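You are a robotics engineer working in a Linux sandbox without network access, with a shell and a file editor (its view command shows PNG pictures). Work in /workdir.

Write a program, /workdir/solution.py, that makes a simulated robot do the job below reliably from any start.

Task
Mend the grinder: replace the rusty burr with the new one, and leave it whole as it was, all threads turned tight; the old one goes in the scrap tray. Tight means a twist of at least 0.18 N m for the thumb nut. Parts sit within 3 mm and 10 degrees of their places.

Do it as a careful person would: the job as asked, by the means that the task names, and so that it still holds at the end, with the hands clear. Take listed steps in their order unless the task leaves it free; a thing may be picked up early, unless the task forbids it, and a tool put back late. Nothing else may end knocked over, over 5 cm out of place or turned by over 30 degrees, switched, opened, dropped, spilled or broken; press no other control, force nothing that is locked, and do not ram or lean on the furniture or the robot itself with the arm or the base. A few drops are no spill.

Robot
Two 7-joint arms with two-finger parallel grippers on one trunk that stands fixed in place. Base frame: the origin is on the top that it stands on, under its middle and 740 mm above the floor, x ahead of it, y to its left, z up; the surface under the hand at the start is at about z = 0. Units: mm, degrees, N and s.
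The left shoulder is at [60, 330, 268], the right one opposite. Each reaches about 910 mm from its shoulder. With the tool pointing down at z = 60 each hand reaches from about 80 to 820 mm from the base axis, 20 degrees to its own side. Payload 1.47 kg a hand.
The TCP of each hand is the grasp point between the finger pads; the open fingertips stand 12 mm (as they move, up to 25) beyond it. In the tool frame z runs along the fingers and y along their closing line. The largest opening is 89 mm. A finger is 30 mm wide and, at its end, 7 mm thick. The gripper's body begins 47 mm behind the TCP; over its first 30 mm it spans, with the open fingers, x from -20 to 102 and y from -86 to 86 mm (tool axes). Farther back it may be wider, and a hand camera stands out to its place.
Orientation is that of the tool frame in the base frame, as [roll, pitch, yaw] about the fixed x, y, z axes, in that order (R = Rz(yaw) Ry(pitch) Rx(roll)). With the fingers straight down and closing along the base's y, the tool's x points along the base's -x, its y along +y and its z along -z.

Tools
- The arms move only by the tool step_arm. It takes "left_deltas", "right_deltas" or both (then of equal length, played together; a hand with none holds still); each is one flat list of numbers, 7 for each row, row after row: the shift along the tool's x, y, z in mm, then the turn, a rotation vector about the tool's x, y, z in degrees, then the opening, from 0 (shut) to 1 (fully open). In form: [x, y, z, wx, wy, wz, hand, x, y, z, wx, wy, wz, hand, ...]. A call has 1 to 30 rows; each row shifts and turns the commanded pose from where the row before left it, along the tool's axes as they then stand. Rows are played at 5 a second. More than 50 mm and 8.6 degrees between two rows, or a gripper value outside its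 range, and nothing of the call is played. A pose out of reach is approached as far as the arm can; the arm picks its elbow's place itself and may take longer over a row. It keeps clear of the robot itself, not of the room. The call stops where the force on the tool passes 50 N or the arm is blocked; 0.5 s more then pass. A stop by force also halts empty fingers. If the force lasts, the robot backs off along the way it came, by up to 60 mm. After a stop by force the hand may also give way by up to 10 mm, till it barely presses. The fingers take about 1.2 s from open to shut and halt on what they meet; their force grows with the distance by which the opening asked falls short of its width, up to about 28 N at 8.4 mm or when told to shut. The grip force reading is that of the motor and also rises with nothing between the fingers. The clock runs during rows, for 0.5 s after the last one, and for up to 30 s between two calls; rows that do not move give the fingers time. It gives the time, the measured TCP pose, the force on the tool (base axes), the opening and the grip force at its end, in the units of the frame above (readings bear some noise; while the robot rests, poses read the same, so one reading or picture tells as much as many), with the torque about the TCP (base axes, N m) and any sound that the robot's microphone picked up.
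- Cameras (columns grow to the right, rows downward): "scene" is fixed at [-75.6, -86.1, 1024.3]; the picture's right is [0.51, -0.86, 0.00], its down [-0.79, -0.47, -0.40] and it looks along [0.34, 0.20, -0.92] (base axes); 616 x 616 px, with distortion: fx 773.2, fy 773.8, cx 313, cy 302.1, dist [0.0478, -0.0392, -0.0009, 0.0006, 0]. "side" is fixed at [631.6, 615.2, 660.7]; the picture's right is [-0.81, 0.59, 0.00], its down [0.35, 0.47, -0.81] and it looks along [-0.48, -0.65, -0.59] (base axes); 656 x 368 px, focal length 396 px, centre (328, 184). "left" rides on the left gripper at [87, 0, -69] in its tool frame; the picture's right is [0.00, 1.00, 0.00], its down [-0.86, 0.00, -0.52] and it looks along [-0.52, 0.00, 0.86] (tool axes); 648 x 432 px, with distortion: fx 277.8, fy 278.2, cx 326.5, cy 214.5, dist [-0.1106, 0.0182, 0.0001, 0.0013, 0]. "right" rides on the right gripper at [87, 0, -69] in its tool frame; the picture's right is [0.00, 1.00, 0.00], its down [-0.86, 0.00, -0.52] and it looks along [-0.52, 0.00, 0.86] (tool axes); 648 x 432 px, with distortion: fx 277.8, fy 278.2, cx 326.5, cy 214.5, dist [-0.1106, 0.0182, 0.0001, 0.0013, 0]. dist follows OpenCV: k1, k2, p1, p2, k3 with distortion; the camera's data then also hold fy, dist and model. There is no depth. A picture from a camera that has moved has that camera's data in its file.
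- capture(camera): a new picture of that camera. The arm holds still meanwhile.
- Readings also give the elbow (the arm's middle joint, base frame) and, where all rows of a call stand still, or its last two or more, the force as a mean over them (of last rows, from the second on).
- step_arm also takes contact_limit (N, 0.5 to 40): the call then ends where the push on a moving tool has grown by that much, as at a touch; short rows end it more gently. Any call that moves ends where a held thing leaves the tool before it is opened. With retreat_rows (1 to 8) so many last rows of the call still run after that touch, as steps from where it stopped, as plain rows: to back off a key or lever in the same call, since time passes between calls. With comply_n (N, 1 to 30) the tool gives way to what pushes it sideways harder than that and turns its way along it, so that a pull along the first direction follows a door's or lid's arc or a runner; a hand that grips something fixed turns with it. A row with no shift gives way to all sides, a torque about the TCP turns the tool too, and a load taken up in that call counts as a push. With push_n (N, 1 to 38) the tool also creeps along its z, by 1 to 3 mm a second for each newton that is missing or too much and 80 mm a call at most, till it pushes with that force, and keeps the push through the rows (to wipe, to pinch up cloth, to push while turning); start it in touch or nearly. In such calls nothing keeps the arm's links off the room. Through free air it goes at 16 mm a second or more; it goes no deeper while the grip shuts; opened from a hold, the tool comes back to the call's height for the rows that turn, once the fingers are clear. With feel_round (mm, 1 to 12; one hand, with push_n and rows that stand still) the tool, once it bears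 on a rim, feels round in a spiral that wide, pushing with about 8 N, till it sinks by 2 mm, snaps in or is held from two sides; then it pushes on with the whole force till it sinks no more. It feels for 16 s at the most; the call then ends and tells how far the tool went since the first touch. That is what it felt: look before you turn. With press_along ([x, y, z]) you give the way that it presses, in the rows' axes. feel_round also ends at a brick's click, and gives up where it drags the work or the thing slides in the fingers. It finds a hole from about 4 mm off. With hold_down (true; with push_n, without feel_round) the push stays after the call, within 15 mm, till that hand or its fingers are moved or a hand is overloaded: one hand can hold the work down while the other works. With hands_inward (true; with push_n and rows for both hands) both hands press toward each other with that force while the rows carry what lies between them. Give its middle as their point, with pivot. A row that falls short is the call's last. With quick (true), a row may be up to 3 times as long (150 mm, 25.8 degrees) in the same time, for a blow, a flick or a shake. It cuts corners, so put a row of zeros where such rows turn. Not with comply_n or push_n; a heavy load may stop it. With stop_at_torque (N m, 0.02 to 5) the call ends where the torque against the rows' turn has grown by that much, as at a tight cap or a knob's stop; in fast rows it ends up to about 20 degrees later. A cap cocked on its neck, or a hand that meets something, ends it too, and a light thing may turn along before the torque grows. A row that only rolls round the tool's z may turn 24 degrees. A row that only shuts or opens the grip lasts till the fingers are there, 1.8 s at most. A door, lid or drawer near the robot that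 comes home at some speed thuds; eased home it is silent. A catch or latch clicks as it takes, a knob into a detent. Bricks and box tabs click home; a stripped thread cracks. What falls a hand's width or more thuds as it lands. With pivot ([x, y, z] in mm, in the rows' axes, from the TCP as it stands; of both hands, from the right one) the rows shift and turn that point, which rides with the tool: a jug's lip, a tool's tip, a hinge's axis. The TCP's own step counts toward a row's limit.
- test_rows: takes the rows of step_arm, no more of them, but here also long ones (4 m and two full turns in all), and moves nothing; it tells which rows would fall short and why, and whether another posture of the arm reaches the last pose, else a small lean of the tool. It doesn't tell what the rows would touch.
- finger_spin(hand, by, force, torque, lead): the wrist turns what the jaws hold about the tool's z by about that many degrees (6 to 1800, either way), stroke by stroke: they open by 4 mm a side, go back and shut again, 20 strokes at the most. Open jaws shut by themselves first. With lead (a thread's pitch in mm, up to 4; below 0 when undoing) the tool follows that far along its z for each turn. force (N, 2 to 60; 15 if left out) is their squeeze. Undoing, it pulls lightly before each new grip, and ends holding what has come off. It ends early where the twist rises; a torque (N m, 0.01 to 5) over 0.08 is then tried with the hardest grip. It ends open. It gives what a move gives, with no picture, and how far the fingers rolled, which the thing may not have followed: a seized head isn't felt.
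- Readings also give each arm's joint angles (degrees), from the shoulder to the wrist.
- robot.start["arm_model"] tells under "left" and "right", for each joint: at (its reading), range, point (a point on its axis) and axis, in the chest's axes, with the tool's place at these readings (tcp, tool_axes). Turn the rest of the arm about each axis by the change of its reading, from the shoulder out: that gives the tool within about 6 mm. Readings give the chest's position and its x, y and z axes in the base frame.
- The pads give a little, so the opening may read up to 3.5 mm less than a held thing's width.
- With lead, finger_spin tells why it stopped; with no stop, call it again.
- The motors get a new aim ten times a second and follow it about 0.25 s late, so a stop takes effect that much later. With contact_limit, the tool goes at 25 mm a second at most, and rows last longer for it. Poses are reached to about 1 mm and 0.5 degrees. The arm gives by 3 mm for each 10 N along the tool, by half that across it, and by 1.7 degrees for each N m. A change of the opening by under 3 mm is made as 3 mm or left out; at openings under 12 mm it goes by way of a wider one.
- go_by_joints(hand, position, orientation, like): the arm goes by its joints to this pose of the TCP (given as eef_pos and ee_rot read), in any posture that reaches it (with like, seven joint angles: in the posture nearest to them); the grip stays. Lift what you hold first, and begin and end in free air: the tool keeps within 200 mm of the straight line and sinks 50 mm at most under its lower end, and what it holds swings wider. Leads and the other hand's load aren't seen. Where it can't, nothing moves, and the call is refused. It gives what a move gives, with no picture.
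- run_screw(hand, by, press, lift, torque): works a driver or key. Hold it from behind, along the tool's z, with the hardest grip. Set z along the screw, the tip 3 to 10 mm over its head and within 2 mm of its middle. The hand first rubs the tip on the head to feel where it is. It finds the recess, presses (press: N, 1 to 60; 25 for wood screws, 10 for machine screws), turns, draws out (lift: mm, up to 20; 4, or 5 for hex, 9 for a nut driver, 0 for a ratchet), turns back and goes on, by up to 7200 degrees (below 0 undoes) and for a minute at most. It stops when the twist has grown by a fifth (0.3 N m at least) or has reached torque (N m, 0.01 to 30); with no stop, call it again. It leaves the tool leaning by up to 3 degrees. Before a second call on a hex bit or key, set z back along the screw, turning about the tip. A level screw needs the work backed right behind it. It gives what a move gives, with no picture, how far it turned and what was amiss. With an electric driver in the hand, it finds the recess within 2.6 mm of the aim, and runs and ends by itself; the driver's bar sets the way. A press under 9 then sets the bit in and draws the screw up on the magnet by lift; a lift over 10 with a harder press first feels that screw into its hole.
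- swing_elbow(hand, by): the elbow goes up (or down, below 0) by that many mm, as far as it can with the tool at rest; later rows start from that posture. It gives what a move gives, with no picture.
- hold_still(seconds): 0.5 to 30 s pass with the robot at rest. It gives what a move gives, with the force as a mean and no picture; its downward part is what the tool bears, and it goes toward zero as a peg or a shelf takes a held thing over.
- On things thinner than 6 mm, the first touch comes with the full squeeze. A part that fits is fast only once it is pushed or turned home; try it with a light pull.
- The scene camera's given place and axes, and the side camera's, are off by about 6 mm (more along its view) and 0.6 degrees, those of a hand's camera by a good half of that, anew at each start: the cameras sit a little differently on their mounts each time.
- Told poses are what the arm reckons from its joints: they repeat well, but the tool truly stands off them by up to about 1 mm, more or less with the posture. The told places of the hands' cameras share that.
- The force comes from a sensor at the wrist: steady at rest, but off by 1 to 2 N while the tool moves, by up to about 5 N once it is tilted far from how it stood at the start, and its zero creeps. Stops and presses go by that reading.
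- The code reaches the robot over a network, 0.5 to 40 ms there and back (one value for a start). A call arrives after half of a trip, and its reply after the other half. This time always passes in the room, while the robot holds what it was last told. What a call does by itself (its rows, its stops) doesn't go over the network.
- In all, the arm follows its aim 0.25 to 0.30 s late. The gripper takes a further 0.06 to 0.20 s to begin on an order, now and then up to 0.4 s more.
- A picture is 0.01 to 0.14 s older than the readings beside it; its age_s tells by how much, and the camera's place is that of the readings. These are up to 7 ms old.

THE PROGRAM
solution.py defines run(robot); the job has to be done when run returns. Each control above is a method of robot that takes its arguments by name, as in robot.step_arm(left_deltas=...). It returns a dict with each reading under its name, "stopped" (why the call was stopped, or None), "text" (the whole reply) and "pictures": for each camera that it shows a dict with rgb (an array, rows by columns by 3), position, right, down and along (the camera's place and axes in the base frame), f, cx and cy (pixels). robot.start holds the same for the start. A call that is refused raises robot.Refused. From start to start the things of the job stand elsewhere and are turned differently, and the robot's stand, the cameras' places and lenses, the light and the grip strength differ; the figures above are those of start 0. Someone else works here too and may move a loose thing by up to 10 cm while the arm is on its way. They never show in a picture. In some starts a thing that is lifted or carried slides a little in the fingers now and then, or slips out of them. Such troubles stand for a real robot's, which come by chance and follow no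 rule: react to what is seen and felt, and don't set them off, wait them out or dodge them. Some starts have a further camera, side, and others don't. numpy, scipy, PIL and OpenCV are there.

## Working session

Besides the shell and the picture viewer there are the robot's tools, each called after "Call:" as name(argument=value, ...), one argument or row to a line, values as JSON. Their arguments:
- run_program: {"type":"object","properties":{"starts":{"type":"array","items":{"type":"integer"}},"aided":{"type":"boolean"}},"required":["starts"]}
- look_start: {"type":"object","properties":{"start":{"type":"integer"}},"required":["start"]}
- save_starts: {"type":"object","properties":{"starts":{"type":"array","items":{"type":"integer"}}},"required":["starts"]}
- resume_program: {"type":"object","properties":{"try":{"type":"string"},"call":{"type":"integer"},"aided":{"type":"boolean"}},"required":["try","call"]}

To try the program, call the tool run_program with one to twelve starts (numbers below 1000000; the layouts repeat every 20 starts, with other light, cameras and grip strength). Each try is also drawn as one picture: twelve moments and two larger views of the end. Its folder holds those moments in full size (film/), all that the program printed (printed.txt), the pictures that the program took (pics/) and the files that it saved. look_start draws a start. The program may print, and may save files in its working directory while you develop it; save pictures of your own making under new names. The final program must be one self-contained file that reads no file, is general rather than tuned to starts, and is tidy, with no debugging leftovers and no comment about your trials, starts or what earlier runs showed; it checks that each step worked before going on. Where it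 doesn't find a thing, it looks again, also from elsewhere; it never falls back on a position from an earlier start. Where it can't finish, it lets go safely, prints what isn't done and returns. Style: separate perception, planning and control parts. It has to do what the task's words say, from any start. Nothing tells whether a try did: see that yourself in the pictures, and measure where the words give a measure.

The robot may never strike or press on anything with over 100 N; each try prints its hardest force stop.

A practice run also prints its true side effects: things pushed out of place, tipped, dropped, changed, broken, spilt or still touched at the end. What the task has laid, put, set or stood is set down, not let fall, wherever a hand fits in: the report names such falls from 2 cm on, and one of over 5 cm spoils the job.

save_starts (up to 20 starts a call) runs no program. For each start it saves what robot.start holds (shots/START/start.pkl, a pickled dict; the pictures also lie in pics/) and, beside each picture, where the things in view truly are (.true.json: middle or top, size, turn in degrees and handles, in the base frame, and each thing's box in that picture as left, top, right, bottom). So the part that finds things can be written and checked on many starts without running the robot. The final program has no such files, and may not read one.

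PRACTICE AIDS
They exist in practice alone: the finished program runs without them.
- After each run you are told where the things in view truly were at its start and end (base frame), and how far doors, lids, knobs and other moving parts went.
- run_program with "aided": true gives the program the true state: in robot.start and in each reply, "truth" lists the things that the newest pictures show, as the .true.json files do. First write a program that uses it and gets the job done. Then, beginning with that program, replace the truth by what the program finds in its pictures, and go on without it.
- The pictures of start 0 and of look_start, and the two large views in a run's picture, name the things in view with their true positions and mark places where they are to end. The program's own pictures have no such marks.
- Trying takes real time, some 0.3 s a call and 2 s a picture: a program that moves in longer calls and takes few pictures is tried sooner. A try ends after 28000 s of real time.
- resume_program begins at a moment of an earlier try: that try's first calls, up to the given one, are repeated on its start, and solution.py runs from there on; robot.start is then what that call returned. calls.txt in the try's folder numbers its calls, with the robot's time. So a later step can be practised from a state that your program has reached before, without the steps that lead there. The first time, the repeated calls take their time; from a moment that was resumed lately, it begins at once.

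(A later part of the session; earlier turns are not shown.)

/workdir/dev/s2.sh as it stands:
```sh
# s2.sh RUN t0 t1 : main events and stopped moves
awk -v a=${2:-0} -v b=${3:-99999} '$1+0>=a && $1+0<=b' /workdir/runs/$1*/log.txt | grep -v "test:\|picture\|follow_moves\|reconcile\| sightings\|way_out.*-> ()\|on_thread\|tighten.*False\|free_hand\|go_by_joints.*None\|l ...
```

Call:
run_program(
  starts=[124,125,128,130,131,132,133,134],
  aided=true,
)

```text
start 124: the program ran to its end; ended at 675 s after 503 calls; force stops 0; side effects: none; picture: runs/043_start124/film.png
truly, at the start (base frame, mm): new burr middle [387.0, 89.0, 28.0], turned -70.0 degrees; hopper lid middle [220.0, 170.0, 132.0], turned -90.0 degrees; grinder crank middle [220.0, 129.0, 170.0], turned -90.0 degrees; thumb nut middle [220.0, 170.0, 174.0], turned -90.0 degrees; scrap tray top [270.0, -140.0, 4.0], turned -90.0 degrees; grinder leaflet middle [570.0, 44.0, 133.0], turned -93.0 degrees; grounds drawer middle [205.0, 170.0, 24.0], slid to 0.0 (shut 0.0, open 60.0)
truly, at the end (base frame, mm): new burr middle [220.0, 170.0, 94.0], turned -90.0 degrees; hopper lid middle [220.0, 171.0, 132.0], turned -91.0 degrees; grinder crank middle [221.0, 130.0, 170.0], turned -90.0 degrees; thumb nut middle [220.0, 170.0, 174.0], turned -13.0 degrees; rusty burr middle [268.0, -141.0, 32.0], turned -116.0 degrees; scrap tray top [270.0, -140.0, 4.0], turned -90.0 degrees; scrap tray middle [270.0, -140.0, 14.0], turned -90.0 degrees; grinder leaflet middle [572.0, 43.0, 133.0], turned -93.0 degrees; grounds drawer middle [205.0, 170.0, 24.0], slid to 0.0 (shut 0.0, open 60.0)
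truly, parts that move: grounds drawer slides from 0 (shut) to 60 (open) mm: 0 at the start, 0 to 0 on the way, 0 at the end
thumb nut: dropped on purpose
rusty burr: dropped on purpose
new burr: dropped on purpose
lid: it is not where it was
Done: the new burr is in, the thumb nut is tight and the rusty burr is in the scrap tray.
t 675 real 821 cpu 81 pics 52 tests 146

start 125: the program ran to its end; ended at 1158 s after 832 calls; force stops 0; side effects: none; picture: runs/043_start125/film.png
truly, at the start (base frame, mm): new burr middle [289.0, 107.0, 28.0], turned 135.0 degrees; hopper lid middle [220.0, 270.0, 132.0], turned -90.0 degrees; grinder crank middle [220.0, 229.0, 170.0], turned -90.0 degrees; thumb nut middle [220.0, 270.0, 174.0], turned -90.0 degrees; scrap tray top [270.0, -40.0, 4.0], turned -90.0 degrees; grinder leaflet middle [498.0, 150.0, 133.0], turned -96.0 degrees; scrap tray middle [270.0, -40.0, 14.0], turned -90.0 degrees
truly, at the end (base frame, mm): new burr middle [220.0, 269.0, 94.0], turned 180.0 degrees; hopper lid middle [219.0, 270.0, 132.0], turned -90.0 degrees; grinder crank middle [218.0, 230.0, 170.0], turned -93.0 degrees; thumb nut middle [220.0, 270.0, 174.0], turned -66.0 degrees; rusty burr middle [270.0, -27.0, 17.0], turned -167.0 degrees; scrap tray top [270.0, -40.0, 4.0], turned -90.0 degrees; scrap tray middle [270.0, -40.0, 14.0], turned -90.0 degrees; grinder leaflet middle [498.0, 150.0, 133.0], turned -96.0 degrees; grounds drawer middle [205.0, 270.0, 24.0], slid to 0.0 (shut 0.0, open 60.0)
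truly, parts that move: grounds drawer slides from 0 (shut) to 60 (open) mm: 0 at the start, 0 to 0 on the way, 0 at the end
crank: dropped on purpose
rusty burr: dropped on purpose
rusty burr: the fingers met something
rusty burr: the fingers met something
new burr: dropped on purpose
new burr: it slipped from the fingers
Done: the new burr is in, the thumb nut is tight and the rusty burr is in the scrap tray.
t 1158 real 1473 cpu 225 pics 90 tests 254

start 128: the program ran to its end; ended at 1781 s after 1375 calls; force stops 0; side effects: wm burr was dropped, not set down; wm nut was dropped, not set down; wm crank was dropped, not set down; picture: runs/043_start128/film.png
truly, at the start (base frame, mm): new burr middle [328.0, 22.0, 28.0], turned -88.0 degrees; hopper lid middle [220.0, 70.0, 132.0], turned -90.0 degrees; grinder crank middle [220.0, 29.0, 170.0], turned -90.0 degrees; thumb nut middle [220.0, 70.0, 174.0], turned -90.0 degrees; scrap tray top [270.0, -240.0, 4.0], turned -90.0 degrees; grinder leaflet middle [482.0, 28.0, 133.0], turned -93.0 degrees
truly, at the end (base frame, mm): new burr middle [220.0, 70.0, 94.0], turned 0.0 degrees; hopper lid middle [220.0, 70.0, 132.0], turned -167.0 degrees; grinder crank middle [219.0, 30.0, 170.0], turned -93.0 degrees; thumb nut middle [220.0, 70.0, 174.0], turned -13.0 degrees; rusty burr middle [276.0, -243.0, 32.0], turned -130.0 degrees; scrap tray top [270.0, -240.0, 4.0], turned -90.0 degrees; scrap tray middle [270.0, -240.0, 14.0], turned -90.0 degrees; grinder leaflet middle [483.0, 28.0, 133.0], turned -93.0 degrees; grounds drawer middle [205.0, 70.0, 24.0], slid to 0.0 (shut 0.0, open 60.0)
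truly, parts that move: grounds drawer slides from 0 (shut) to 60 (open) mm: 0 at the start, 0 to 0 on the way, 0 at the end
thumb nut: dropped on purpose
rusty burr: dropped on purpose
rusty burr: it catches in the grinder
rusty burr: the fingers closed to 23 mm instead of 18
rusty burr: the fingers closed to 24 mm instead of 18
rusty burr: the fingers closed to 24 mm instead of 18
rusty burr: it catches in the grinder
rusty burr: it catches in the grinder
rusty burr: the fingers closed to 24 mm instead of 18
rusty burr: it catches in the grinder
rusty burr: it did not stay where it was set down
new burr: dropped on purpose
new burr: the fingers met something
new burr: the fingers closed to 0 mm instead of 18
new burr: the fingers closed to 0 mm instead of 18
new burr: the arm ran into something
new burr: it slipped from the fingers
new burr: it is not where it was
new burr: it slipped from the fingers
lid: dropped on purpose
lid: it slipped from the fingers
crank: it is not where it was
crank: dropped on purpose
crank: the arm fell short
crank: the arm fell short
crank: the arm fell short
crank: the arm fell short
crank: the arm fell short
Done: the new burr is in, the thumb nut is tight and the rusty burr is in the scrap tray.
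t 1781 real 2035 cpu 290 pics 159 tests 476

start 130: the program ran to its end; ended at 837 s after 604 calls; force stops 0; side effects: none; picture: runs/043_start130/film.png
truly, at the start (base frame, mm): new burr middle [240.0, 38.0, 28.0], turned -77.0 degrees; hopper lid middle [270.0, 170.0, 132.0], turned -90.0 degrees; grinder crank middle [270.0, 129.0, 170.0], turned -90.0 degrees; thumb nut middle [270.0, 170.0, 174.0], turned -90.0 degrees; scrap tray top [320.0, -140.0, 4.0], turned -90.0 degrees; grinder leaflet middle [522.0, 264.0, 133.0], turned -107.0 degrees; grounds drawer middle [255.0, 170.0, 24.0], slid to 0.0 (shut 0.0, open 60.0)
truly, at the end (base frame, mm): new burr middle [270.0, 170.0, 94.0], turned -90.0 degrees; hopper lid middle [270.0, 171.0, 132.0], turned -88.0 degrees; grinder crank middle [268.0, 130.0, 170.0], turned -93.0 degrees; thumb nut middle [270.0, 170.0, 174.0], turned 145.0 degrees; rusty burr middle [318.0, -140.0, 32.0], turned -76.0 degrees; scrap tray top [320.0, -140.0, 4.0], turned -90.0 degrees; scrap tray middle [320.0, -140.0, 14.0], turned -90.0 degrees; grounds drawer middle [255.0, 170.0, 24.0], slid to 0.0 (shut 0.0, open 60.0)
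truly, parts that move: grounds drawer slides from 0 (shut) to 60 (open) mm: 0 at the start, 0 to 0 on the way, 0 at the end
thumb nut: dropped on purpose
rusty burr: dropped on purpose
rusty burr: the arm ran into something
new burr: it is not where it was
new burr: dropped on purpose
crank: dropped on purpose
Done: the new burr is in, the thumb nut is tight and the rusty burr is in the scrap tray.
t 837 real 1060 cpu 130 pics 65 tests 169

start 131: the program ran to its end; ended at 1421 s after 1034 calls; force stops 0; side effects: wm nut on the floor; picture: runs/043_start131/film.png
truly, at the start (base frame, mm): new burr middle [182.0, 9.0, 28.0], turned 47.0 degrees; hopper lid middle [220.0, 170.0, 132.0], turned -90.0 degrees; grinder crank middle [220.0, 129.0, 170.0], turned -90.0 degrees; thumb nut middle [220.0, 170.0, 174.0], turned -90.0 degrees; scrap tray top [270.0, -140.0, 4.0], turned -90.0 degrees; grinder leaflet middle [489.0, 184.0, 133.0], turned -91.0 degrees
truly, at the end (base frame, mm): new burr middle [220.0, 170.0, 94.0], turned 90.0 degrees; hopper lid middle [221.0, 170.0, 132.0], turned 33.0 degrees; grinder crank middle [220.0, 128.0, 166.0], turned -90.0 degrees; thumb nut middle [-2226.0, 89.0, -730.0], turned 99.0 degrees; rusty burr middle [273.0, -140.0, 32.0], turned -90.0 degrees; scrap tray top [270.0, -141.0, 4.0], turned -90.0 degrees; grounds drawer middle [205.0, 170.0, 24.0], slid to 0.0 (shut 0.0, open 60.0); scrap tray middle [270.0, -141.0, 14.0], turned -90.0 degrees; grinder leaflet middle [489.0, 184.0, 133.0], turned -91.0 degrees
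truly, parts that move: grounds drawer slides from 0 (shut) to 60 (open) mm: 0 at the start, 0 to 0 on the way, 0 at the end
thumb nut: dropped on purpose
rusty burr: dropped on purpose
rusty burr: it catches in the grinder
rusty burr: the fingers closed to 24 mm instead of 18
rusty burr: the fingers closed to 23 mm instead of 18
rusty burr: it catches in the grinder
rusty burr: the fingers closed to 25 mm instead of 18
rusty burr: it catches in the grinder
new burr: dropped on purpose
lid: dropped on purpose
lid: it did not stay where it was set down
crank: dropped on purpose
crank: it did not stay where it was set down
thumb nut: it is not to be seen
thumb nut: it is not to be seen
thumb nut: it is not to be seen
Stopped: the thumb nut cannot be brought to its place. Not done: fit the thumb nut.
t 1421 real 1613 cpu 285 pics 182 tests 322

start 132: the program ran to its end; ended at 1362 s after 1102 calls; force stops 0; side effects: wm lid was dropped, not set down; wm crank was dropped, not set down; wm nut was dropped, not set down; picture: runs/043_start132/film.png
truly, at the start (base frame, mm): new burr middle [131.0, 136.0, 28.0], turned 47.0 degrees; hopper lid middle [270.0, 70.0, 132.0], turned -90.0 degrees; grinder crank middle [270.0, 29.0, 170.0], turned -90.0 degrees; thumb nut middle [270.0, 70.0, 174.0], turned -90.0 degrees; scrap tray top [320.0, -240.0, 4.0], turned -90.0 degrees; grounds drawer middle [255.0, 70.0, 24.0], slid to 0.0 (shut 0.0, open 60.0); grinder leaflet middle [601.0, 120.0, 133.0], turned -102.0 degrees; scrap tray middle [320.0, -240.0, 14.0], turned -90.0 degrees
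truly, at the end (base frame, mm): new burr middle [270.0, 70.0, 94.0], turned 90.0 degrees; hopper lid middle [269.0, 70.0, 132.0], turned -17.0 degrees; grinder crank middle [269.0, 27.0, 165.0], turned -90.0 degrees; thumb nut middle [-67.0, 182.0, 14.0], turned 120.0 degrees; rusty burr middle [320.0, -243.0, 32.0], turned -147.0 degrees; scrap tray top [320.0, -240.0, 4.0], turned -90.0 degrees; grounds drawer middle [255.0, 70.0, 24.0], slid to 0.0 (shut 0.0, open 60.0); scrap tray middle [320.0, -240.0, 14.0], turned -90.0 degrees
truly, parts that move: grounds drawer slides from 0 (shut) to 60 (open) mm: 0 at the start, 0 to 0 on the way, 0 at the end
thumb nut: dropped on purpose
thumb nut: the fingers met something
thumb nut: the fingers met something
thumb nut: the fingers closed to 0 mm instead of 27
lid: dropped on purpose
rusty burr: dropped on purpose
rusty burr: the hand met something
new burr: dropped on purpose
lid: it did not stay where it was set down
crank: dropped on purpose
thumb nut: the fingers met something
thumb nut: it is not to be seen
thumb nut: it is not to be seen
thumb nut: it is not to be seen
Stopped: the thumb nut cannot be brought to its place. Not done: fit the thumb nut.
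t 1362 real 1607 cpu 244 pics 189 tests 433

start 133: the program ran to its end; ended at 716 s after 520 calls; force stops 0; side effects: none; picture: runs/043_start133/film.png
truly, at the start (base frame, mm): new burr middle [335.0, 76.0, 28.0], turned -46.0 degrees; hopper lid middle [220.0, 70.0, 132.0], turned -90.0 degrees; grinder crank middle [220.0, 29.0, 170.0], turned -90.0 degrees; thumb nut middle [220.0, 70.0, 174.0], turned -90.0 degrees; scrap tray top [270.0, -240.0, 4.0], turned -90.0 degrees; grinder leaflet middle [521.0, 17.0, 133.0], turned -78.0 degrees; scrap tray middle [270.0, -240.0, 14.0], turned -90.0 degrees
truly, at the end (base frame, mm): new burr middle [220.0, 70.0, 94.0], turned -90.0 degrees; hopper lid middle [220.0, 69.0, 132.0], turned -91.0 degrees; grinder crank middle [221.0, 30.0, 170.0], turned -90.0 degrees; thumb nut middle [220.0, 70.0, 174.0], turned 5.0 degrees; rusty burr middle [272.0, -240.0, 32.0], turned -121.0 degrees; scrap tray top [270.0, -247.0, 4.0], turned -93.0 degrees; scrap tray middle [270.0, -247.0, 14.0], turned -93.0 degrees; grinder leaflet middle [521.0, 17.0, 133.0], turned -78.0 degrees; grounds drawer middle [205.0, 70.0, 24.0], slid to 0.0 (shut 0.0, open 60.0)
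truly, parts that move: grounds drawer slides from 0 (shut) to 60 (open) mm: 0 at the start, 0 to 0 on the way, 0 at the end
thumb nut: dropped on purpose
new burr: dropped on purpose
crank: dropped on purpose
Done: the new burr is in, the thumb nut is tight and the rusty burr is in the scrap tray.
t 716 real 906 cpu 93 pics 49 tests 146

start 134: the program ran to its end; ended at 1203 s after 1058 calls; force stops 0; side effects: none; picture: runs/043_start134/film.png
truly, at the start (base frame, mm): new burr middle [228.0, -32.0, 28.0], turned -147.0 degrees; hopper lid middle [270.0, 120.0, 132.0], turned -90.0 degrees; grinder crank middle [270.0, 79.0, 170.0], turned -90.0 degrees; thumb nut middle [270.0, 120.0, 174.0], turned -90.0 degrees; scrap tray top [320.0, -190.0, 4.0], turned -90.0 degrees; grinder leaflet middle [529.0, 166.0, 133.0], turned -78.0 degrees; scrap tray middle [320.0, -190.0, 14.0], turned -90.0 degrees; grounds drawer middle [255.0, 120.0, 24.0], slid to 0.0 (shut 0.0, open 60.0)
truly, at the end (base frame, mm): new burr middle [270.0, 120.0, 94.0], turned -180.0 degrees; hopper lid middle [269.0, 120.0, 132.0], turned 151.0 degrees; grinder crank middle [268.0, 80.0, 170.0], turned -94.0 degrees; thumb nut middle [270.0, 120.0, 174.0], turned -110.0 degrees; rusty burr middle [321.0, -190.0, 32.0], turned 131.0 degrees; scrap tray top [320.0, -190.0, 4.0], turned -90.0 degrees; scrap tray middle [320.0, -190.0, 14.0], turned -90.0 degrees; grounds drawer middle [255.0, 120.0, 24.0], slid to 0.0 (shut 0.0, open 60.0)
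truly, parts that move: grounds drawer slides from 0 (shut) to 60 (open) mm: 0 at the start, 0 to 0 on the way, 0 at the end
thumb nut: dropped on purpose
lid: dropped on purpose
rusty burr: dropped on purpose
rusty burr: the fingers met something
rusty burr: the fingers met something
rusty burr: the fingers closed to 0 mm instead of 18
rusty burr: the fingers closed to 0 mm instead of 18
rusty burr: the fingers met something
new burr: dropped on purpose
new burr: the fingers met something
new burr: the hand met something
new burr: the hand met something
new burr: the fingers met something
new burr: the hand met something
new burr: the fingers closed to 0 mm instead of 18
lid: it did not stay where it was set down
Done: the new burr is in, the thumb nut is tight and the rusty burr is in the scrap tray.
t 1203 real 1553 cpu 226 pics 97 tests 466
```

```bash
cd /workdir; for s in 124 125 128 130 131 132 133 134; do echo "== $s"; grep -A60 DROPPED runs/043_start$s/log.txt | grep "DROPPED\| find \| examine\|on_spindle" | awk '/DROPPED/{print; n=0; next} n<1 && /examine|on_spindle/{if ($0 ~ /examine/ || $0 ~ /\(0\.[5-9]/) {print; n++}}' | sed 's/ cpu.*//' | cut -c1-140; done
```

```text
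== 124
 155.6 DROPPED thumb nut aside [25. -8.  0.]
 166.9 examine thumb nut [220.3 169.8 115.2 y-90 t0] -> (0.25 [191.7 192.2 137.7 y-22 t101])
 299.0 DROPPED rusty burr tray [-18.  -4.   0.]
 310.8 examine rusty burr [220.3 169.8 96.9 y-90 t0] -> (0.66 [200.4 164.9 98.3 y30 t8])
 364.5 DROPPED new burr seat [ 35. -20.   0.]
 377.6 examine new burr [220.3 169.8 96.9 y-90 t0] -> (0.60 [239.4 161.2 98.4 y119 t12])
== 125
 208.0 DROPPED crank aside [64. 22.  0.]
 221.6 examine crank [395.8 352.3 9.9 y29 t79] -> (0.21 [395.2 351.2 11.6 y30 t78])
 366.1 DROPPED rusty burr tray [30.  8.  0.]
 377.3 examine rusty burr [218.9 270.4 96.9 y-90 t0] -> (0.75 [241.6 255.0 109.7 y-34 t94])
 520.6 DROPPED new burr seat [13.  5.  0.]
 547.5 examine new burr [218.9 270.4 96.9 y-90 t0] -> (0.67 [238.0 288.2 109.4 y-2 t92])
== 128
 152.8 DROPPED thumb nut aside [  8. -42.   0.]
 166.5 examine thumb nut [360.5 -70.5 14.1 y-42 t91] -> (0.73 [352.7 -62.1 13.5 y-3 t90])
 246.3 DROPPED rusty burr tray [-23. -33.   0.]
 257.9 examine rusty burr [219.8 70.5 96.9 y-90 t0] -> (0.62 [203.9 56.0 99.8 y4 t24])
 706.8 DROPPED new burr seat [ -6. -12.   0.]
 720.1 examine new burr [219.8 70.5 96.9 y-90 t0] -> (0.75 [218.5 45.9 111.5 y-141 t93])
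1176.3 DROPPED lid seat [ 15. -12.   0.]
1188.4 examine lid [219.8 70.5 106.7 y-90 t0] -> (0.57 [225.7 67.1 142.6 y-29 t87])
1346.1 DROPPED crank seat [ 34. -57.   0.]
1359.2 examine crank [133.5 -48.7 12.1 y2 t91] -> (0.78 [128.4 -50.7 11.4 y2 t89])
== 130
 151.7 DROPPED thumb nut aside [  9. -61.   0.]
 169.9 examine thumb nut [387.5 246.5 14.2 y67 t92] -> (0.79 [389.1 247.4 13.4 y65 t91])
 247.0 DROPPED rusty burr tray [11. -1.  0.]
 258.6 examine rusty burr [270.0 169.9 96.9 y-90 t0] -> (0.80 [291.6 181.5 109.0 y-152 t88])
 387.4 DROPPED new burr seat [ 4. -8.  0.]
 400.9 examine new burr [338.9 51.8 17.1 y7 t99] -> (0.35 [340.8 85.4 16.0 y0 t97])
 537.8 DROPPED crank seat [-18.   5.   0.]
 549.9 examine crank [270.0 169.9 105.0 y-90 t0] -> (0.24 [270.2 71.0 135.3 y34 t72])
== 131
 150.3 DROPPED thumb nut aside [-31. -15.   0.]
 161.8 examine thumb nut [220.6 170.4 115.1 y-90 t0] -> (0.26 [192.6 192.9 138.3 y-20 t99])
 317.4 DROPPED rusty burr tray [-15. -30.   0.]
 328.8 examine rusty burr [220.6 170.4 96.8 y-90 t0] -> (0.73 [206.6 154.0 97.2 y-1 t24])
 700.1 DROPPED new burr seat [-30. -19.   0.]
 731.1 examine new burr [73.5 266.6 16.0 y98 t97] -> (0.22 [74.6 262.4 18.3 y92 t101])
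 832.7 DROPPED lid seat [-23.  24.   0.]
 844.4 examine lid [220.6 170.4 106.7 y-90 t0] -> (0.86 [211.8 190.2 139.8 y118 t47])
 961.5 DROPPED crank seat [ 35. -20.   0.]
 972.8 examine crank [220.6 170.4 105.0 y-90 t0] -> (0.11 [225.2 91.9 31.9 y14 t72])
== 132
 163.2 DROPPED thumb nut aside [-31.   6.   0.]
 174.6 examine thumb nut [268.9 70.1 115.2 y-90 t0] -> (0.24 [239.8 93.3 139.7 y-15 t91])
 618.9 DROPPED lid aside [-6. 51.  0.]
 638.4 examine lid [209.1 307.6 36.6 y-180 t177] -> (0.71 [208.6 309.7 36.2 y-179 t178])
 664.8 DROPPED rusty burr tray [-26.  -2.   0.]
 668.7 sighting_on_spindle rusty burr pic83 -> (0.55 [268.0 70.3 71.8 y-89 t1])
 749.1 DROPPED new burr seat [-6. 23.  0.]
 763.6 examine new burr [268.9 70.1 96.9 y-90 t0] -> (0.66 [266.1 90.7 97.0 y-88 t12])
 920.1 DROPPED crank seat [51. 41.  0.]
 944.1 examine crank [426.7 62.6 10.7 y-93 t83] -> (0.71 [424.4 62.4 10.4 y-87 t79])
== 133
 151.0 DROPPED thumb nut aside [ -2. -10.   0.]
 164.1 examine thumb nut [195.3 -199.8 14.2 y-123 t90] -> (0.52 [195.4 -203.2 13.9 y-126 t96])
 284.4 DROPPED new burr seat [-10.  10.   0.]
 306.8 examine new burr [220.7 69.5 96.9 y-90 t0] -> (0.83 [206.6 74.4 103.7 y164 t49])
 414.6 DROPPED crank seat [57. -2.  0.]
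 427.1 examine crank [220.7 69.5 105.0 y-90 t0] -> (0.22 [220.2 -30.6 136.6 y36 t66])
== 134
 162.1 DROPPED thumb nut aside [-7. -0.  0.]
 175.8 examine thumb nut [184.9 104.3 1.0 y0 t0] -> (0.64 [183.3 104.3 1.0 y95 t0])
 226.8 DROPPED lid aside [-63.  21.   0.]
 243.9 examine lid [41.8 83.1 36.3 y-160 t142] -> (0.71 [43.4 78.3 35.7 y-148 t143])
 270.3 DROPPED rusty burr tray [13.  6.  0.]
 281.3 examine rusty burr [271.6 120.5 96.8 y-90 t0] -> (0.78 [293.6 134.5 109.7 y5 t92])
 514.5 DROPPED new burr seat [-12.  -3.   0.]
 528.0 examine new burr [271.6 120.5 96.8 y-90 t0] -> (0.78 [250.8 102.9 110.5 y-157 t97])
```

```bash
cd /workdir; W=160 bash dev/s2.sh 043_start131 | grep "thumb nut" | head -14; echo; W=170 bash dev/s2.sh 043_start132 | grep "thumb nut" | head -50
```

```text
 29 plan thumb nut aside [217 163 250 y122 t180] -> Plan(aside hold[0 0 27 y-90 l0] w27+17 n17)
 61 pick thumb nut Plan(aside hold[0 0 27 y-90 l0] w27+17 n17) -> True
 150 DROPPED thumb nut aside [-31. -15. 0.]
 153 sighting_on_spindle thumb nut pic7 -> (0.04 [221 170 165 y-90 t0])
 161 examine thumb nut [220 170 115 y-90 t0] -> (0.26 [192 192 138 y-20 t99])
 200 examine thumb nut [299 154 13 y177 t87] -> (0.26 [298 182 13 y179 t83])
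 217 examine thumb nut [308 184 14 y-1 t93] -> (0.18 [296 186 14 y4 t93])
 232 examine thumb nut [277 177 14 y-178 t91] -> (0.28 [296 183 14 y-0 t93])
 232 find thumb nut RAISED Lost('it is not to be seen')
1157 sighting_on_spindle thumb nut pic129 -> (0.09 [220 170 163 y-90 t1])
1165 examine thumb nut [220 170 115 y-90 t0] -> (0.24 [250 147 140 y157 t98])
1205 examine thumb nut [299 174 12 y180 t82] -> (0.32 [301 184 82 y-179 t71])
1221 examine thumb nut [600 131 14 y1 t93] -> (0.09 [604 136 13 y178 t87])
1221 find thumb nut RAISED Lost('it is not to be seen')

 29 plan thumb nut aside [256 63 250 y114 t180] -> Plan(aside hold[0 0 27 y-90 l0] w27+17 n16)
 62 pick thumb nut Plan(aside hold[0 0 27 y-90 l0] w27+17 n16) -> True
 163 DROPPED thumb nut aside [-31. 6. 0.]
 165 sighting_on_spindle thumb nut pic7 -> (0.09 [267 71 160 y-90 t0])
 174 examine thumb nut [268 70 115 y-90 t0] -> (0.24 [239 93 139 y-15 t91])
 213 examine thumb nut [346 67 13 y-179 t86] -> (0.37 [347 69 89 y-180 t73])
 235 examine thumb nut [133 336 18 y179 t151] -> (0 [133 336 18 y179 t151])
 253 examine thumb nut [280 -44 13 y87 t89] -> (0.12 [311 -49 16 y-76 t109])
 253 plan thumb nut aside [280 -34 232 y128 t180] -> Plan(aside hold[-18 -4 13 y15 l56] w27+17 n19)
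 269 pick thumb nut Plan(aside hold[-18 -4 13 y15 l56] w27+17 n19) RAISED Mishap('the fingers met something')
 285 examine thumb nut [268 70 115 y-90 t0] -> (0.26 [289 100 139 y-115 t97])
 322 examine thumb nut [346 90 13 y-180 t85] -> (0.37 [342 50 71 y180 t72])
 344 examine thumb nut [138 355 14 y6 t92] -> (0 [138 355 14 y6 t92])
 362 examine thumb nut [284 -29 19 y57 t153] -> (0.13 [309 -49 16 y-80 t109])
 362 plan thumb nut aside [282 -33 232 y128 t180] -> Plan(aside hold[-21 0 6 y0 l80] w27+9 n21)
 381 pick thumb nut Plan(aside hold[-21 0 6 y0 l80] w27+9 n21) RAISED Mishap('the fingers met something')
 396 examine thumb nut [268 70 115 y-90 t0] -> (0.25 [290 99 136 y-120 t98])
 435 examine thumb nut [333 62 14 y-179 t94] -> (0.36 [333 71 92 y163 t108])
 448 examine thumb nut [332 103 19 y-80 t153] -> (0.34 [336 81 100 y-179 t120])
 466 examine thumb nut [279 -31 19 y-162 t153] -> (0.13 [307 -51 18 y-80 t109])
 466 plan thumb nut aside [284 -30 229 y128 t180] -> Plan(aside hold[-15 0 14 y180 l64] w27+17 n22)
 483 pick thumb nut Plan(aside hold[-15 0 14 y180 l64] w27+17 n22) RAISED Mishap('the fingers closed to 0 mm instead of 27')
 501 examine thumb nut [268 70 115 y-90 t0] -> (0.23 [288 117 138 y89 t100])
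 539 examine thumb nut [332 69 14 y-179 t94] -> (0.39 [337 71 99 y178 t124])
 559 examine thumb nut [139 -94 14 y-134 t90] -> (0 [139 -94 14 y-134 t90])
 571 examine thumb nut [285 -30 19 y55 t153] -> (0.19 [294 -4 88 y-138 t152])
 571 find thumb nut RAISED Lost('it is not to be seen')
1039 examine thumb nut [268 70 115 y-90 t0] -> (0.22 [311 102 142 y-0 t105])
1079 examine thumb nut [330 106 14 y151 t90] -> (0.29 [341 89 79 y49 t48])
1090 examine thumb nut [338 77 14 y-99 t90] -> (0.39 [344 94 75 y-180 t62])
1090 plan thumb nut seat [337 87 171 y31 t180] -> Plan(aside hold[-18 0 13 y0 l56] w27+17 n7)
1105 pick thumb nut Plan(aside hold[-18 0 13 y0 l56] w27+17 n7) RAISED Mishap('the fingers met something')
1120 examine thumb nut [268 70 115 y-90 t0] -> (0.25 [290 118 134 y93 t102])
1162 examine thumb nut [150 -85 14 y171 t92] -> (0 [150 -85 14 y171 t92])
1173 examine thumb nut [333 64 19 y-68 t153] -> (0.25 [332 65 122 y178 t81])
1187 examine thumb nut [332 100 19 y-82 t153] -> (0.18 [306 132 94 y-86 t106])
1187 find thumb nut RAISED Lost('it is not to be seen')
1204 examine thumb nut [268 70 115 y-90 t0] -> (0.24 [310 43 140 y-134 t90])
1252 examine thumb nut [278 -31 14 y96 t94] -> (0.09 [272 3 18 y-55 t153])
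1264 examine thumb nut [344 78 13 y-179 t85] -> (0.27 [347 88 81 y-180 t63])
1278 examine thumb nut [328 49 13 y1 t89] -> (0.24 [308 73 143 y-168 t93])
1278 find thumb nut RAISED Lost('it is not to be seen')
1295 examine thumb nut [268 70 115 y-90 t0] -> (0.25 [287 101 135 y39 t90])
1337 examine thumb nut [329 80 13 y-0 t88] -> (0.38 [332 67 87 y-178 t119])
1354 examine thumb nut [278 -30 14 y100 t94] -> (0.18 [294 -2 90 y-84 t159])
1354 find thumb nut RAISED Lost('it is not to be seen')
```

```bash
cd /workdir; for s in 128 132 130; do echo "== $s"; grep -n -B7 " insert -> None" runs/043_start$s/log.txt | grep "contact_limit': 5\|push_n\|insert" | cut -c1-260 | sed 's/J \[[^]]*\]//; s/stopped in row.*true-b/STOP true-b/'; done; ls runs/043_start128 | grep -v "^p[0-9]"; cat runs/043_start128/printed.txt | tail -5
```

```text
== 128
1119-1153.4    f32 {'contact_limit': 5} [219.7 70.2 137.5 y-90 l0] err [-0.1  0.1  9.6] F [-0.7 -0.4  0. ] Tz 0.02 w 17.2  STOP true-believed [ 0.2 -0.6 -3.7] tilt
1123:1157.8 insert -> None cpu0.1
1252-1286.1    f20 {'contact_limit': 5} [220.4 70.9 160.2 y-90 l0] err [0.6 0.4 6.8] F [-0.4 -0.7  0.2] Tz 0.04 w 26.8  STOP true-believed [ 0.6 -0.7 -1.1] tilt 0 
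1258:1290.7 insert -> None cpu0.4
1576-1588.8    f11 {'contact_limit': 5} [220.1 71.0 175.6 y-90 l0] err [0.3 0.4 5.4] F [-0.1 -0.7 -0.1] Tz 0.04 w 22.0  STOP true-believed [-0.2 -0.7  0.7] tilt 0 
1582:1592.7 insert -> None cpu0.5
== 132
816- 819.5    f32 {'contact_limit': 5} [269.9 70.7 134.8 y180 l0] err [1.2 0.6 6. ] F [ 0.6 -1.4  0.6] Tz -0.01 w 17.3  STOP true-believed [-0.  -0.6 -0.1] tilt 1 
820: 824.2 insert -> None cpu0.1
889- 896.2    f20 {'contact_limit': 5} [268.7 70.9 160.3 y135 l0] err [0.  0.6 5.9] F [ 0.2 -0.6  0.8] Tz -0.02 w 26.8  STOP true-believed [ 0.1 -0.7 -0.2] tilt 0 
895: 900.6 insert -> None cpu0.5
1018-1025.8    f11 {'contact_limit': 5} [269.7 71.2 177.0 y-90 l0] err [0.8 0.8 5.7] F [-1.  -1.6  1.4] Tz -0.01 w 22.4  STOP true-believed [ 0.4 -0.8  0.5] tilt 0
1024:1029.6 insert -> None cpu0.5
== 130
431- 477.1    f32 {'contact_limit': 5} [270.6 170.4 133.6 y180 l0] err [0.5 0.5 6. ] F [ 1.3 -1.1  0.4] Tz -0.02 w 17.2  STOP true-believed [-0.5 -0.7 -0.1] tilt 0
435: 481.6 insert -> None cpu0.1
460- 513.6    f20 {'contact_limit': 5} [270.3 170.4 160.2 y-135 l0] err [0.1 0.3 6.2] F [ 0.5 -0.5  0.4] Tz -0.01 w 24.8  STOP true-believed [-0.2  0.8 -0.5] tilt 
466: 517.4 insert -> None cpu0.5
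574- 645.1    f11 {'contact_limit': 5} [270.2 170.1 176.8 y-90 l0] err [0.2 0.3 6.1] F [ 1.1 -0.1 -0.3] Tz -0.04 w 22.5  STOP true-believed [-0.3 -0.1 -0.2] tilt 0
580: 649.0 insert -> None cpu0.5
calls.txt
film
film.png
log.txt
pics
printed.txt
solution.py
crank: the arm fell short
crank: the arm fell short
crank: the arm fell short
Done: the new burr is in, the thumb nut is tight and the rusty burr is in the scrap tray.
t 1781 real 2035 cpu 290 pics 159 tests 476
```

```bash
cd /workdir; for s in 128 132 130 133 134 131 124 125; do echo "== $s"; grep "HEARD\|DROPPED" runs/043_start$s/log.txt | cut -c1-110 | head -24; done
```

```text
== 128
 152.8 DROPPED thumb nut aside [  8. -42.   0.]
 246.3 DROPPED rusty burr tray [-23. -33.   0.]
 706.8 DROPPED new burr seat [ -6. -12.   0.]
 909.9 HEARD ['heard: thud']
1176.3 DROPPED lid seat [ 15. -12.   0.]
1344.6 HEARD ['heard: thud']
1346.1 DROPPED crank seat [ 34. -57.   0.]
== 132
 161.7 HEARD ['heard: thud']
 163.2 DROPPED thumb nut aside [-31.   6.   0.]
 618.9 DROPPED lid aside [-6. 51.  0.]
 664.8 DROPPED rusty burr tray [-26.  -2.   0.]
 747.6 HEARD ['heard: thud']
 749.1 DROPPED new burr seat [-6. 23.  0.]
 918.6 HEARD ['heard: thud']
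 920.1 DROPPED crank seat [51. 41.  0.]
== 130
 151.7 DROPPED thumb nut aside [  9. -61.   0.]
 247.0 DROPPED rusty burr tray [11. -1.  0.]
 387.4 DROPPED new burr seat [ 4. -8.  0.]
 536.3 HEARD ['heard: thud']
 537.8 DROPPED crank seat [-18.   5.   0.]
== 133
 149.5 HEARD ['heard: thud']
 151.0 DROPPED thumb nut aside [ -2. -10.   0.]
 284.4 DROPPED new burr seat [-10.  10.   0.]
 413.1 HEARD ['heard: thud']
 414.6 DROPPED crank seat [57. -2.  0.]
== 134
 160.5 HEARD ['heard: thud']
 162.1 DROPPED thumb nut aside [-7. -0.  0.]
 225.3 HEARD ['heard: thud']
 226.8 DROPPED lid aside [-63.  21.   0.]
 270.3 DROPPED rusty burr tray [13.  6.  0.]
 514.5 DROPPED new burr seat [-12.  -3.   0.]
== 131
 148.8 HEARD ['heard: thud']
 150.3 HEARD ['heard: thud, thud, thud, thud']
 150.3 DROPPED thumb nut aside [-31. -15.   0.]
 317.4 DROPPED rusty burr tray [-15. -30.   0.]
 700.1 DROPPED new burr seat [-30. -19.   0.]
 832.7 DROPPED lid seat [-23.  24.   0.]
 960.0 HEARD ['heard: thud']
 961.5 DROPPED crank seat [ 35. -20.   0.]
== 124
 155.6 DROPPED thumb nut aside [25. -8.  0.]
 299.0 DROPPED rusty burr tray [-18.  -4.   0.]
 364.5 DROPPED new burr seat [ 35. -20.   0.]
== 125
 208.0 DROPPED crank aside [64. 22.  0.]
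 366.1 DROPPED rusty burr tray [30.  8.  0.]
 520.6 DROPPED new burr seat [13.  5.  0.]
```

```bash
cd /workdir; W=170 bash dev/s2.sh 043_start128 1340 1790 | grep -v "sighting\|park\|calibrate\|stroke" | head -60; echo;  W=170 bash dev/s2.sh 043_start132 610 1035 | grep  "lid\|crank\|carry\|set_down" | head -40
```

```text
1342 carry seat -> [219 70 177 y-90 t180]
1344 HEARD ['heard: thud']
1346 DROPPED crank seat [ 34. -57. 0.]
1346 insert RAISED Mishap('dropped on purpose')
1359 examine crank [133 -48 12 y2 t91] -> (0.78 [128 -50 11 y2 t89])
1371 plan crank seat [370 -560 400 y-37 t180] -> Plan(aside hold[79 14 37 y-90 l56] w25+17 n32)
1382 pick crank Plan(aside hold[79 14 37 y-90 l56] w25+17 n32) RAISED OutOfReach('the arm fell short')
1392 plan crank seat [370 -560 400 y-37 t180] -> Plan(aside hold[79 15 35 y90 l64] w25+17 n42)
1406 pick crank Plan(aside hold[79 15 35 y90 l64] w25+17 n42) RAISED OutOfReach('the arm fell short')
1416 plan crank seat [370 -560 400 y-37 t180] -> Plan(aside hold[79 14 37 y-90 l56] w25+17 n32)
1427 pick crank Plan(aside hold[79 14 37 y-90 l56] w25+17 n32) RAISED OutOfReach('the arm fell short')
1436 plan crank seat [370 -560 400 y-37 t180] -> Plan(aside hold[79 15 35 y90 l64] w25+17 n42)
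1453 pick crank Plan(aside hold[79 15 35 y90 l64] w25+17 n42) RAISED OutOfReach('the arm fell short')
1462 plan crank seat [370 -560 400 y-37 t180] -> Plan(aside hold[79 14 37 y-90 l56] w25+17 n32)
1474 pick crank Plan(aside hold[79 14 37 y-90 l56] w25+17 n32) RAISED OutOfReach('the arm fell short')
1483 plan crank seat [370 -560 400 y-37 t180] -> Plan(aside hold[0 17 7 y180 l90] w14+17 n28)
1501 pick crank Plan(aside hold[0 17 7 y180 l90] w14+17 n28) -> True
1504 carry aside -> [177 -97 29 y30 t175]
1513 set_down aside -> None
1513 plan crank seat [175 -93 74 y30 t175] -> Plan(aside hold[79 11 41 y-90 l40] w25+17 n17)
1528 pick crank Plan(aside hold[79 11 41 y-90 l40] w25+17 n17) -> True
1533 carry aside -> [192 204 44 y30 t140]
1542 set_down aside -> None
1542 plan crank seat [217 218 79 y30 t140] -> Plan(aside hold[78 2 45 y-75 l8] w25+17 n7)
1555 pick crank Plan(aside hold[78 2 45 y-75 l8] w25+17 n7) -> True
1560 carry aside -> [208 -111 45 y-45 t172]
1569 set_down aside -> None
1569 plan crank seat [212 -115 90 y-45 t172] -> Plan(seat hold[0 0 27 y-0 l0] w22+17 n12)
1581 pick crank Plan(seat hold[0 0 27 y-0 l0] w22+17 n12) -> True
1584 carry seat -> [219 70 176 y90 t180]
1592 insert -> None
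1592 plan thumb nut seat [219 70 249 y90 t180] -> Plan(aside hold[-18 -4 7 y15 l88] w27+17 n11)
1606 pick thumb nut Plan(aside hold[-18 -4 7 y15 l88] w27+17 n11) -> True
1611 carry aside -> [177 230 32 y-165 t178]
1618 set_down aside -> None
1618 plan thumb nut seat [178 230 77 y-165 t178] -> Plan(aside hold[-10 -2 20 y15 l40] w27+17 n9)
1630 pick thumb nut Plan(aside hold[-10 -2 20 y15 l40] w27+17 n9) -> True
1634 carry aside -> [292 198 27 y135 t152]
1642 set_down aside -> None
1642 plan thumb nut seat [277 213 67 y135 t152] -> Plan(seat hold[0 0 27 y-45 l0] w27+17 n12)
1653 pick thumb nut Plan(seat hold[0 0 27 y-45 l0] w27+17 n12) -> True
1656 carry seat -> [220 70 191 y-0 t180]
1668 f2 {'push_n': 6, 'feel_round': 5} [217 69 198 y8 l1] err [-2 -0 -6] F [-0 -0 -0] Tz 0.01 w 28 J [ 167 24 -105 126 26 63 -140] stopped in row 2 (right hand): it sank 
1674 start_thread -150 120 -> None
1761 tighten -150 0.04 -> True
1776 check_tray -> None

 611 pick lid Plan(aside hold[0 0 46 y-90 l0] w25+17 n9) -> True
 618 DROPPED lid aside [-6. 51. 0.]
 622 sighting_on_spindle lid pic79 -> (0.33 [267 70 110 y-90 t1])
 638 examine lid [209 307 36 y-180 t177] -> (0.71 [208 309 36 y-179 t178])
 718 carry tray -> [319 -240 72 y120 t180]
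 727 set_down tray -> None
 745 carry seat -> [268 69 133 y90 t180]
 789 carry aside -> [385 -26 61 y-45 t164]
 798 set_down aside -> None
 811 carry seat -> [268 70 134 y-0 t180]
 824 plan lid seat [268 70 250 y-0 t180] -> Plan(aside hold[-51 -29 -3 y-60 l121] w11+17 n16)
 838 pick lid Plan(aside hold[-51 -29 -3 y-60 l121] w11+17 n16) -> True
 847 carry aside -> [409 26 95 y180 t125]
 856 confirm lid pic100 [408 53 43 y35 t66] -> None 0.02 
 869 examine lid [406 22 0 y-0 t0] -> (0.74 [406 21 0 y35 t0])
 869 plan lid seat [406 22 161 y-5 t180] -> Plan(seat hold[0 0 46 y-135 l0] w25+17 n13)
 886 pick lid Plan(seat hold[0 0 46 y-135 l0] w25+17 n13) -> True
 890 carry seat -> [268 70 160 y-45 t180]
 900 sighting_on_spindle lid pic106 -> (0.64 [268 70 113 y-90 t0])
 900 plan crank seat [268 70 249 y-45 t180] -> Plan(seat hold[0 0 27 y180 l0] w22+17 n10)
 913 pick crank Plan(seat hold[0 0 27 y180 l0] w22+17 n10) -> True
 916 carry seat -> [268 69 176 y-90 t180]
 920 DROPPED crank seat [51. 41. 0.]
 944 examine crank [426 62 10 y-93 t83] -> (0.71 [424 62 10 y-87 t79])
 944 plan crank seat [444 21 139 y92 t180] -> Plan(aside hold[0 -19 7 y-0 l90] w14+17 n4)
 959 pick crank Plan(aside hold[0 -19 7 y-0 l90] w14+17 n4) -> True
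 963 carry aside -> [368 -75 30 y-0 t175]
 973 set_down aside -> None
 973 plan crank seat [368 -71 74 y-0 t175] -> Plan(aside hold[79 -12 41 y90 l40] w25+17 n17)
 985 pick crank Plan(aside hold[79 -12 41 y90 l40] w25+17 n17) -> True
 994 carry aside -> [154 171 43 y180 t140]
1003 set_down aside -> None
1003 plan crank seat [125 171 80 y180 t140] -> Plan(seat hold[0 0 27 y0 l0] w22+17 n29)
1020 pick crank Plan(seat hold[0 0 27 y0 l0] w22+17 n29) -> True
1022 carry seat -> [268 70 177 y90 t180]
1029 sighting_on_spindle crank pic119 -> (0.50 [268 70 148 y-89 t2])
```

```bash
cd /workdir; printf 'def run(robot):\n    pass\n' > solution.py; head -3 runs/043_start130/calls.txt | cut -c1-120; f(){ awk -v t=$2 '{for(i=1;i<=NF;i++) if($i ~ /^[0-9]+\.[0-9]+/){ if ($i+0>=t){print substr($0,1,80); exit}; break}}' runs/$1/calls.txt; }; f 043_start130 180; f 043_start132 640; f 043_start132 803; f 043_start132 901; f 043_start132 975
```

```text
1 4.0 s go_by_joints
2 7.5 s go_by_joints
3 9.1 s step_arm
136 181.2 s step_arm
583 641.7 s test_rows
704 804.2 s step_arm
776 901.0 s test_rows
829 977.9 s step_arm
```

Call:
resume_program(
  try="043_start130",
  call=136,
)

```text
start 130: the program ran to its end; ended at 181 s after 0 calls; force stops 0; side effects: none; picture: runs/044_start130/film.png
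truly, at the start (base frame, mm): new burr middle [240.0, 38.0, 28.0], turned -77.0 degrees; hopper lid middle [270.0, 170.0, 132.0], turned -90.0 degrees; grinder crank middle [270.0, 129.0, 170.0], turned -90.0 degrees; thumb nut middle [270.0, 170.0, 174.0], turned -90.0 degrees; scrap tray top [320.0, -140.0, 4.0], turned -90.0 degrees; grinder leaflet middle [522.0, 264.0, 133.0], turned -107.0 degrees; grounds drawer middle [255.0, 170.0, 24.0], slid to 0.0 (shut 0.0, open 60.0)
truly, at the end (base frame, mm): new burr middle [240.0, 38.0, 28.0], turned -77.0 degrees; hopper lid middle [270.0, 170.0, 132.0], turned -90.0 degrees; grinder crank middle [270.0, 127.0, 165.0], turned -90.0 degrees; thumb nut middle [386.0, 239.0, 14.0], turned -25.0 degrees; scrap tray top [320.0, -140.0, 4.0], turned -90.0 degrees; grounds drawer middle [255.0, 170.0, 24.0], slid to 0.0 (shut 0.0, open 60.0); grinder leaflet middle [525.0, 263.0, 133.0], turned -106.0 degrees; scrap tray middle [320.0, -140.0, 14.0], turned -90.0 degrees
truly, parts that move: grounds drawer slides from 0 (shut) to 60 (open) mm: 0 at the start, 0 to 0 on the way, 0 at the end
```

Call:
resume_program(
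  try="043_start132",
  call=776,
)

```text
start 132: the program ran to its end; ended at 901 s after 0 calls; force stops 0; side effects: none; picture: runs/045_start132/film.png
truly, at the start (base frame, mm): new burr middle [131.0, 136.0, 28.0], turned 47.0 degrees; hopper lid middle [270.0, 70.0, 132.0], turned -90.0 degrees; grinder crank middle [270.0, 29.0, 170.0], turned -90.0 degrees; thumb nut middle [270.0, 70.0, 174.0], turned -90.0 degrees; scrap tray top [320.0, -240.0, 4.0], turned -90.0 degrees; grounds drawer middle [255.0, 70.0, 24.0], slid to 0.0 (shut 0.0, open 60.0); grinder leaflet middle [601.0, 120.0, 133.0], turned -102.0 degrees; scrap tray middle [320.0, -240.0, 14.0], turned -90.0 degrees
truly, at the end (base frame, mm): new burr middle [270.0, 70.0, 94.0], turned 90.0 degrees; hopper lid middle [269.0, 70.0, 132.0], turned -16.0 degrees; grinder crank middle [228.0, -91.0, 20.0], turned 0.0 degrees; thumb nut middle [-67.0, 182.0, 14.0], turned 120.0 degrees; scrap tray top [320.0, -240.0, 4.0], turned -90.0 degrees; grounds drawer middle [255.0, 70.0, 24.0], slid to 0.0 (shut 0.0, open 60.0); grinder leaflet middle [601.0, 120.0, 133.0], turned -102.0 degrees; scrap tray middle [320.0, -240.0, 14.0], turned -90.0 degrees
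truly, parts that move: grounds drawer slides from 0 (shut) to 60 (open) mm: 0 at the start, 0 to 0 on the way, 0 at the end
```

Call:
resume_program(
  try="043_start132",
  call=1100,
)

```text
start 132: the program ran to its end; ended at 1359 s after 0 calls; force stops 0; side effects: wm lid was dropped, not set down; wm crank was dropped, not set down; wm nut was dropped, not set down; picture: runs/046_start132/film.png
truly, at the start (base frame, mm): new burr middle [131.0, 136.0, 28.0], turned 47.0 degrees; hopper lid middle [270.0, 70.0, 132.0], turned -90.0 degrees; grinder crank middle [270.0, 29.0, 170.0], turned -90.0 degrees; thumb nut middle [270.0, 70.0, 174.0], turned -90.0 degrees; scrap tray top [320.0, -240.0, 4.0], turned -90.0 degrees; grounds drawer middle [255.0, 70.0, 24.0], slid to 0.0 (shut 0.0, open 60.0); grinder leaflet middle [601.0, 120.0, 133.0], turned -102.0 degrees; scrap tray middle [320.0, -240.0, 14.0], turned -90.0 degrees
truly, at the end (base frame, mm): hopper lid middle [269.0, 70.0, 132.0], turned -17.0 degrees; grinder crank middle [270.0, 27.0, 166.0], turned -90.0 degrees; thumb nut middle [-67.0, 182.0, 14.0], turned 120.0 degrees; rusty burr middle [320.0, -243.0, 32.0], turned -147.0 degrees; scrap tray top [320.0, -240.0, 4.0], turned -90.0 degrees; grounds drawer middle [255.0, 70.0, 24.0], slid to 0.0 (shut 0.0, open 60.0); scrap tray middle [320.0, -240.0, 14.0], turned -90.0 degrees; grinder leaflet middle [602.0, 120.0, 133.0], turned -102.0 degrees
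truly, parts that move: grounds drawer slides from 0 (shut) to 60 (open) mm: 0 at the start, 0 to 0 on the way, 0 at the end
```

Call:
resume_program(
  try="043_start132",
  call=829,
)

```text
start 132: the program ran to its end; ended at 977 s after 0 calls; force stops 0; side effects: wm lid was dropped, not set down; wm crank was dropped, not set down; wm nut was dropped, not set down; picture: runs/047_start132/film.png
truly, at the start (base frame, mm): new burr middle [131.0, 136.0, 28.0], turned 47.0 degrees; hopper lid middle [270.0, 70.0, 132.0], turned -90.0 degrees; grinder crank middle [270.0, 29.0, 170.0], turned -90.0 degrees; thumb nut middle [270.0, 70.0, 174.0], turned -90.0 degrees; scrap tray top [320.0, -240.0, 4.0], turned -90.0 degrees; grounds drawer middle [255.0, 70.0, 24.0], slid to 0.0 (shut 0.0, open 60.0); grinder leaflet middle [601.0, 120.0, 133.0], turned -102.0 degrees; scrap tray middle [320.0, -240.0, 14.0], turned -90.0 degrees
truly, at the end (base frame, mm): hopper lid middle [269.0, 70.0, 132.0], turned -17.0 degrees; grinder crank middle [330.0, -92.0, 12.0], turned -180.0 degrees; thumb nut middle [-67.0, 182.0, 14.0], turned 120.0 degrees; rusty burr middle [320.0, -243.0, 32.0], turned -147.0 degrees; scrap tray top [320.0, -240.0, 4.0], turned -90.0 degrees; scrap tray middle [320.0, -240.0, 14.0], turned -90.0 degrees; grounds drawer middle [255.0, 70.0, 24.0], slid to 0.0 (shut 0.0, open 60.0); grinder leaflet middle [602.0, 120.0, 133.0], turned -102.0 degrees
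truly, parts that move: grounds drawer slides from 0 (shut) to 60 (open) mm: 0 at the start, 0 to 0 on the way, 0 at the end
```

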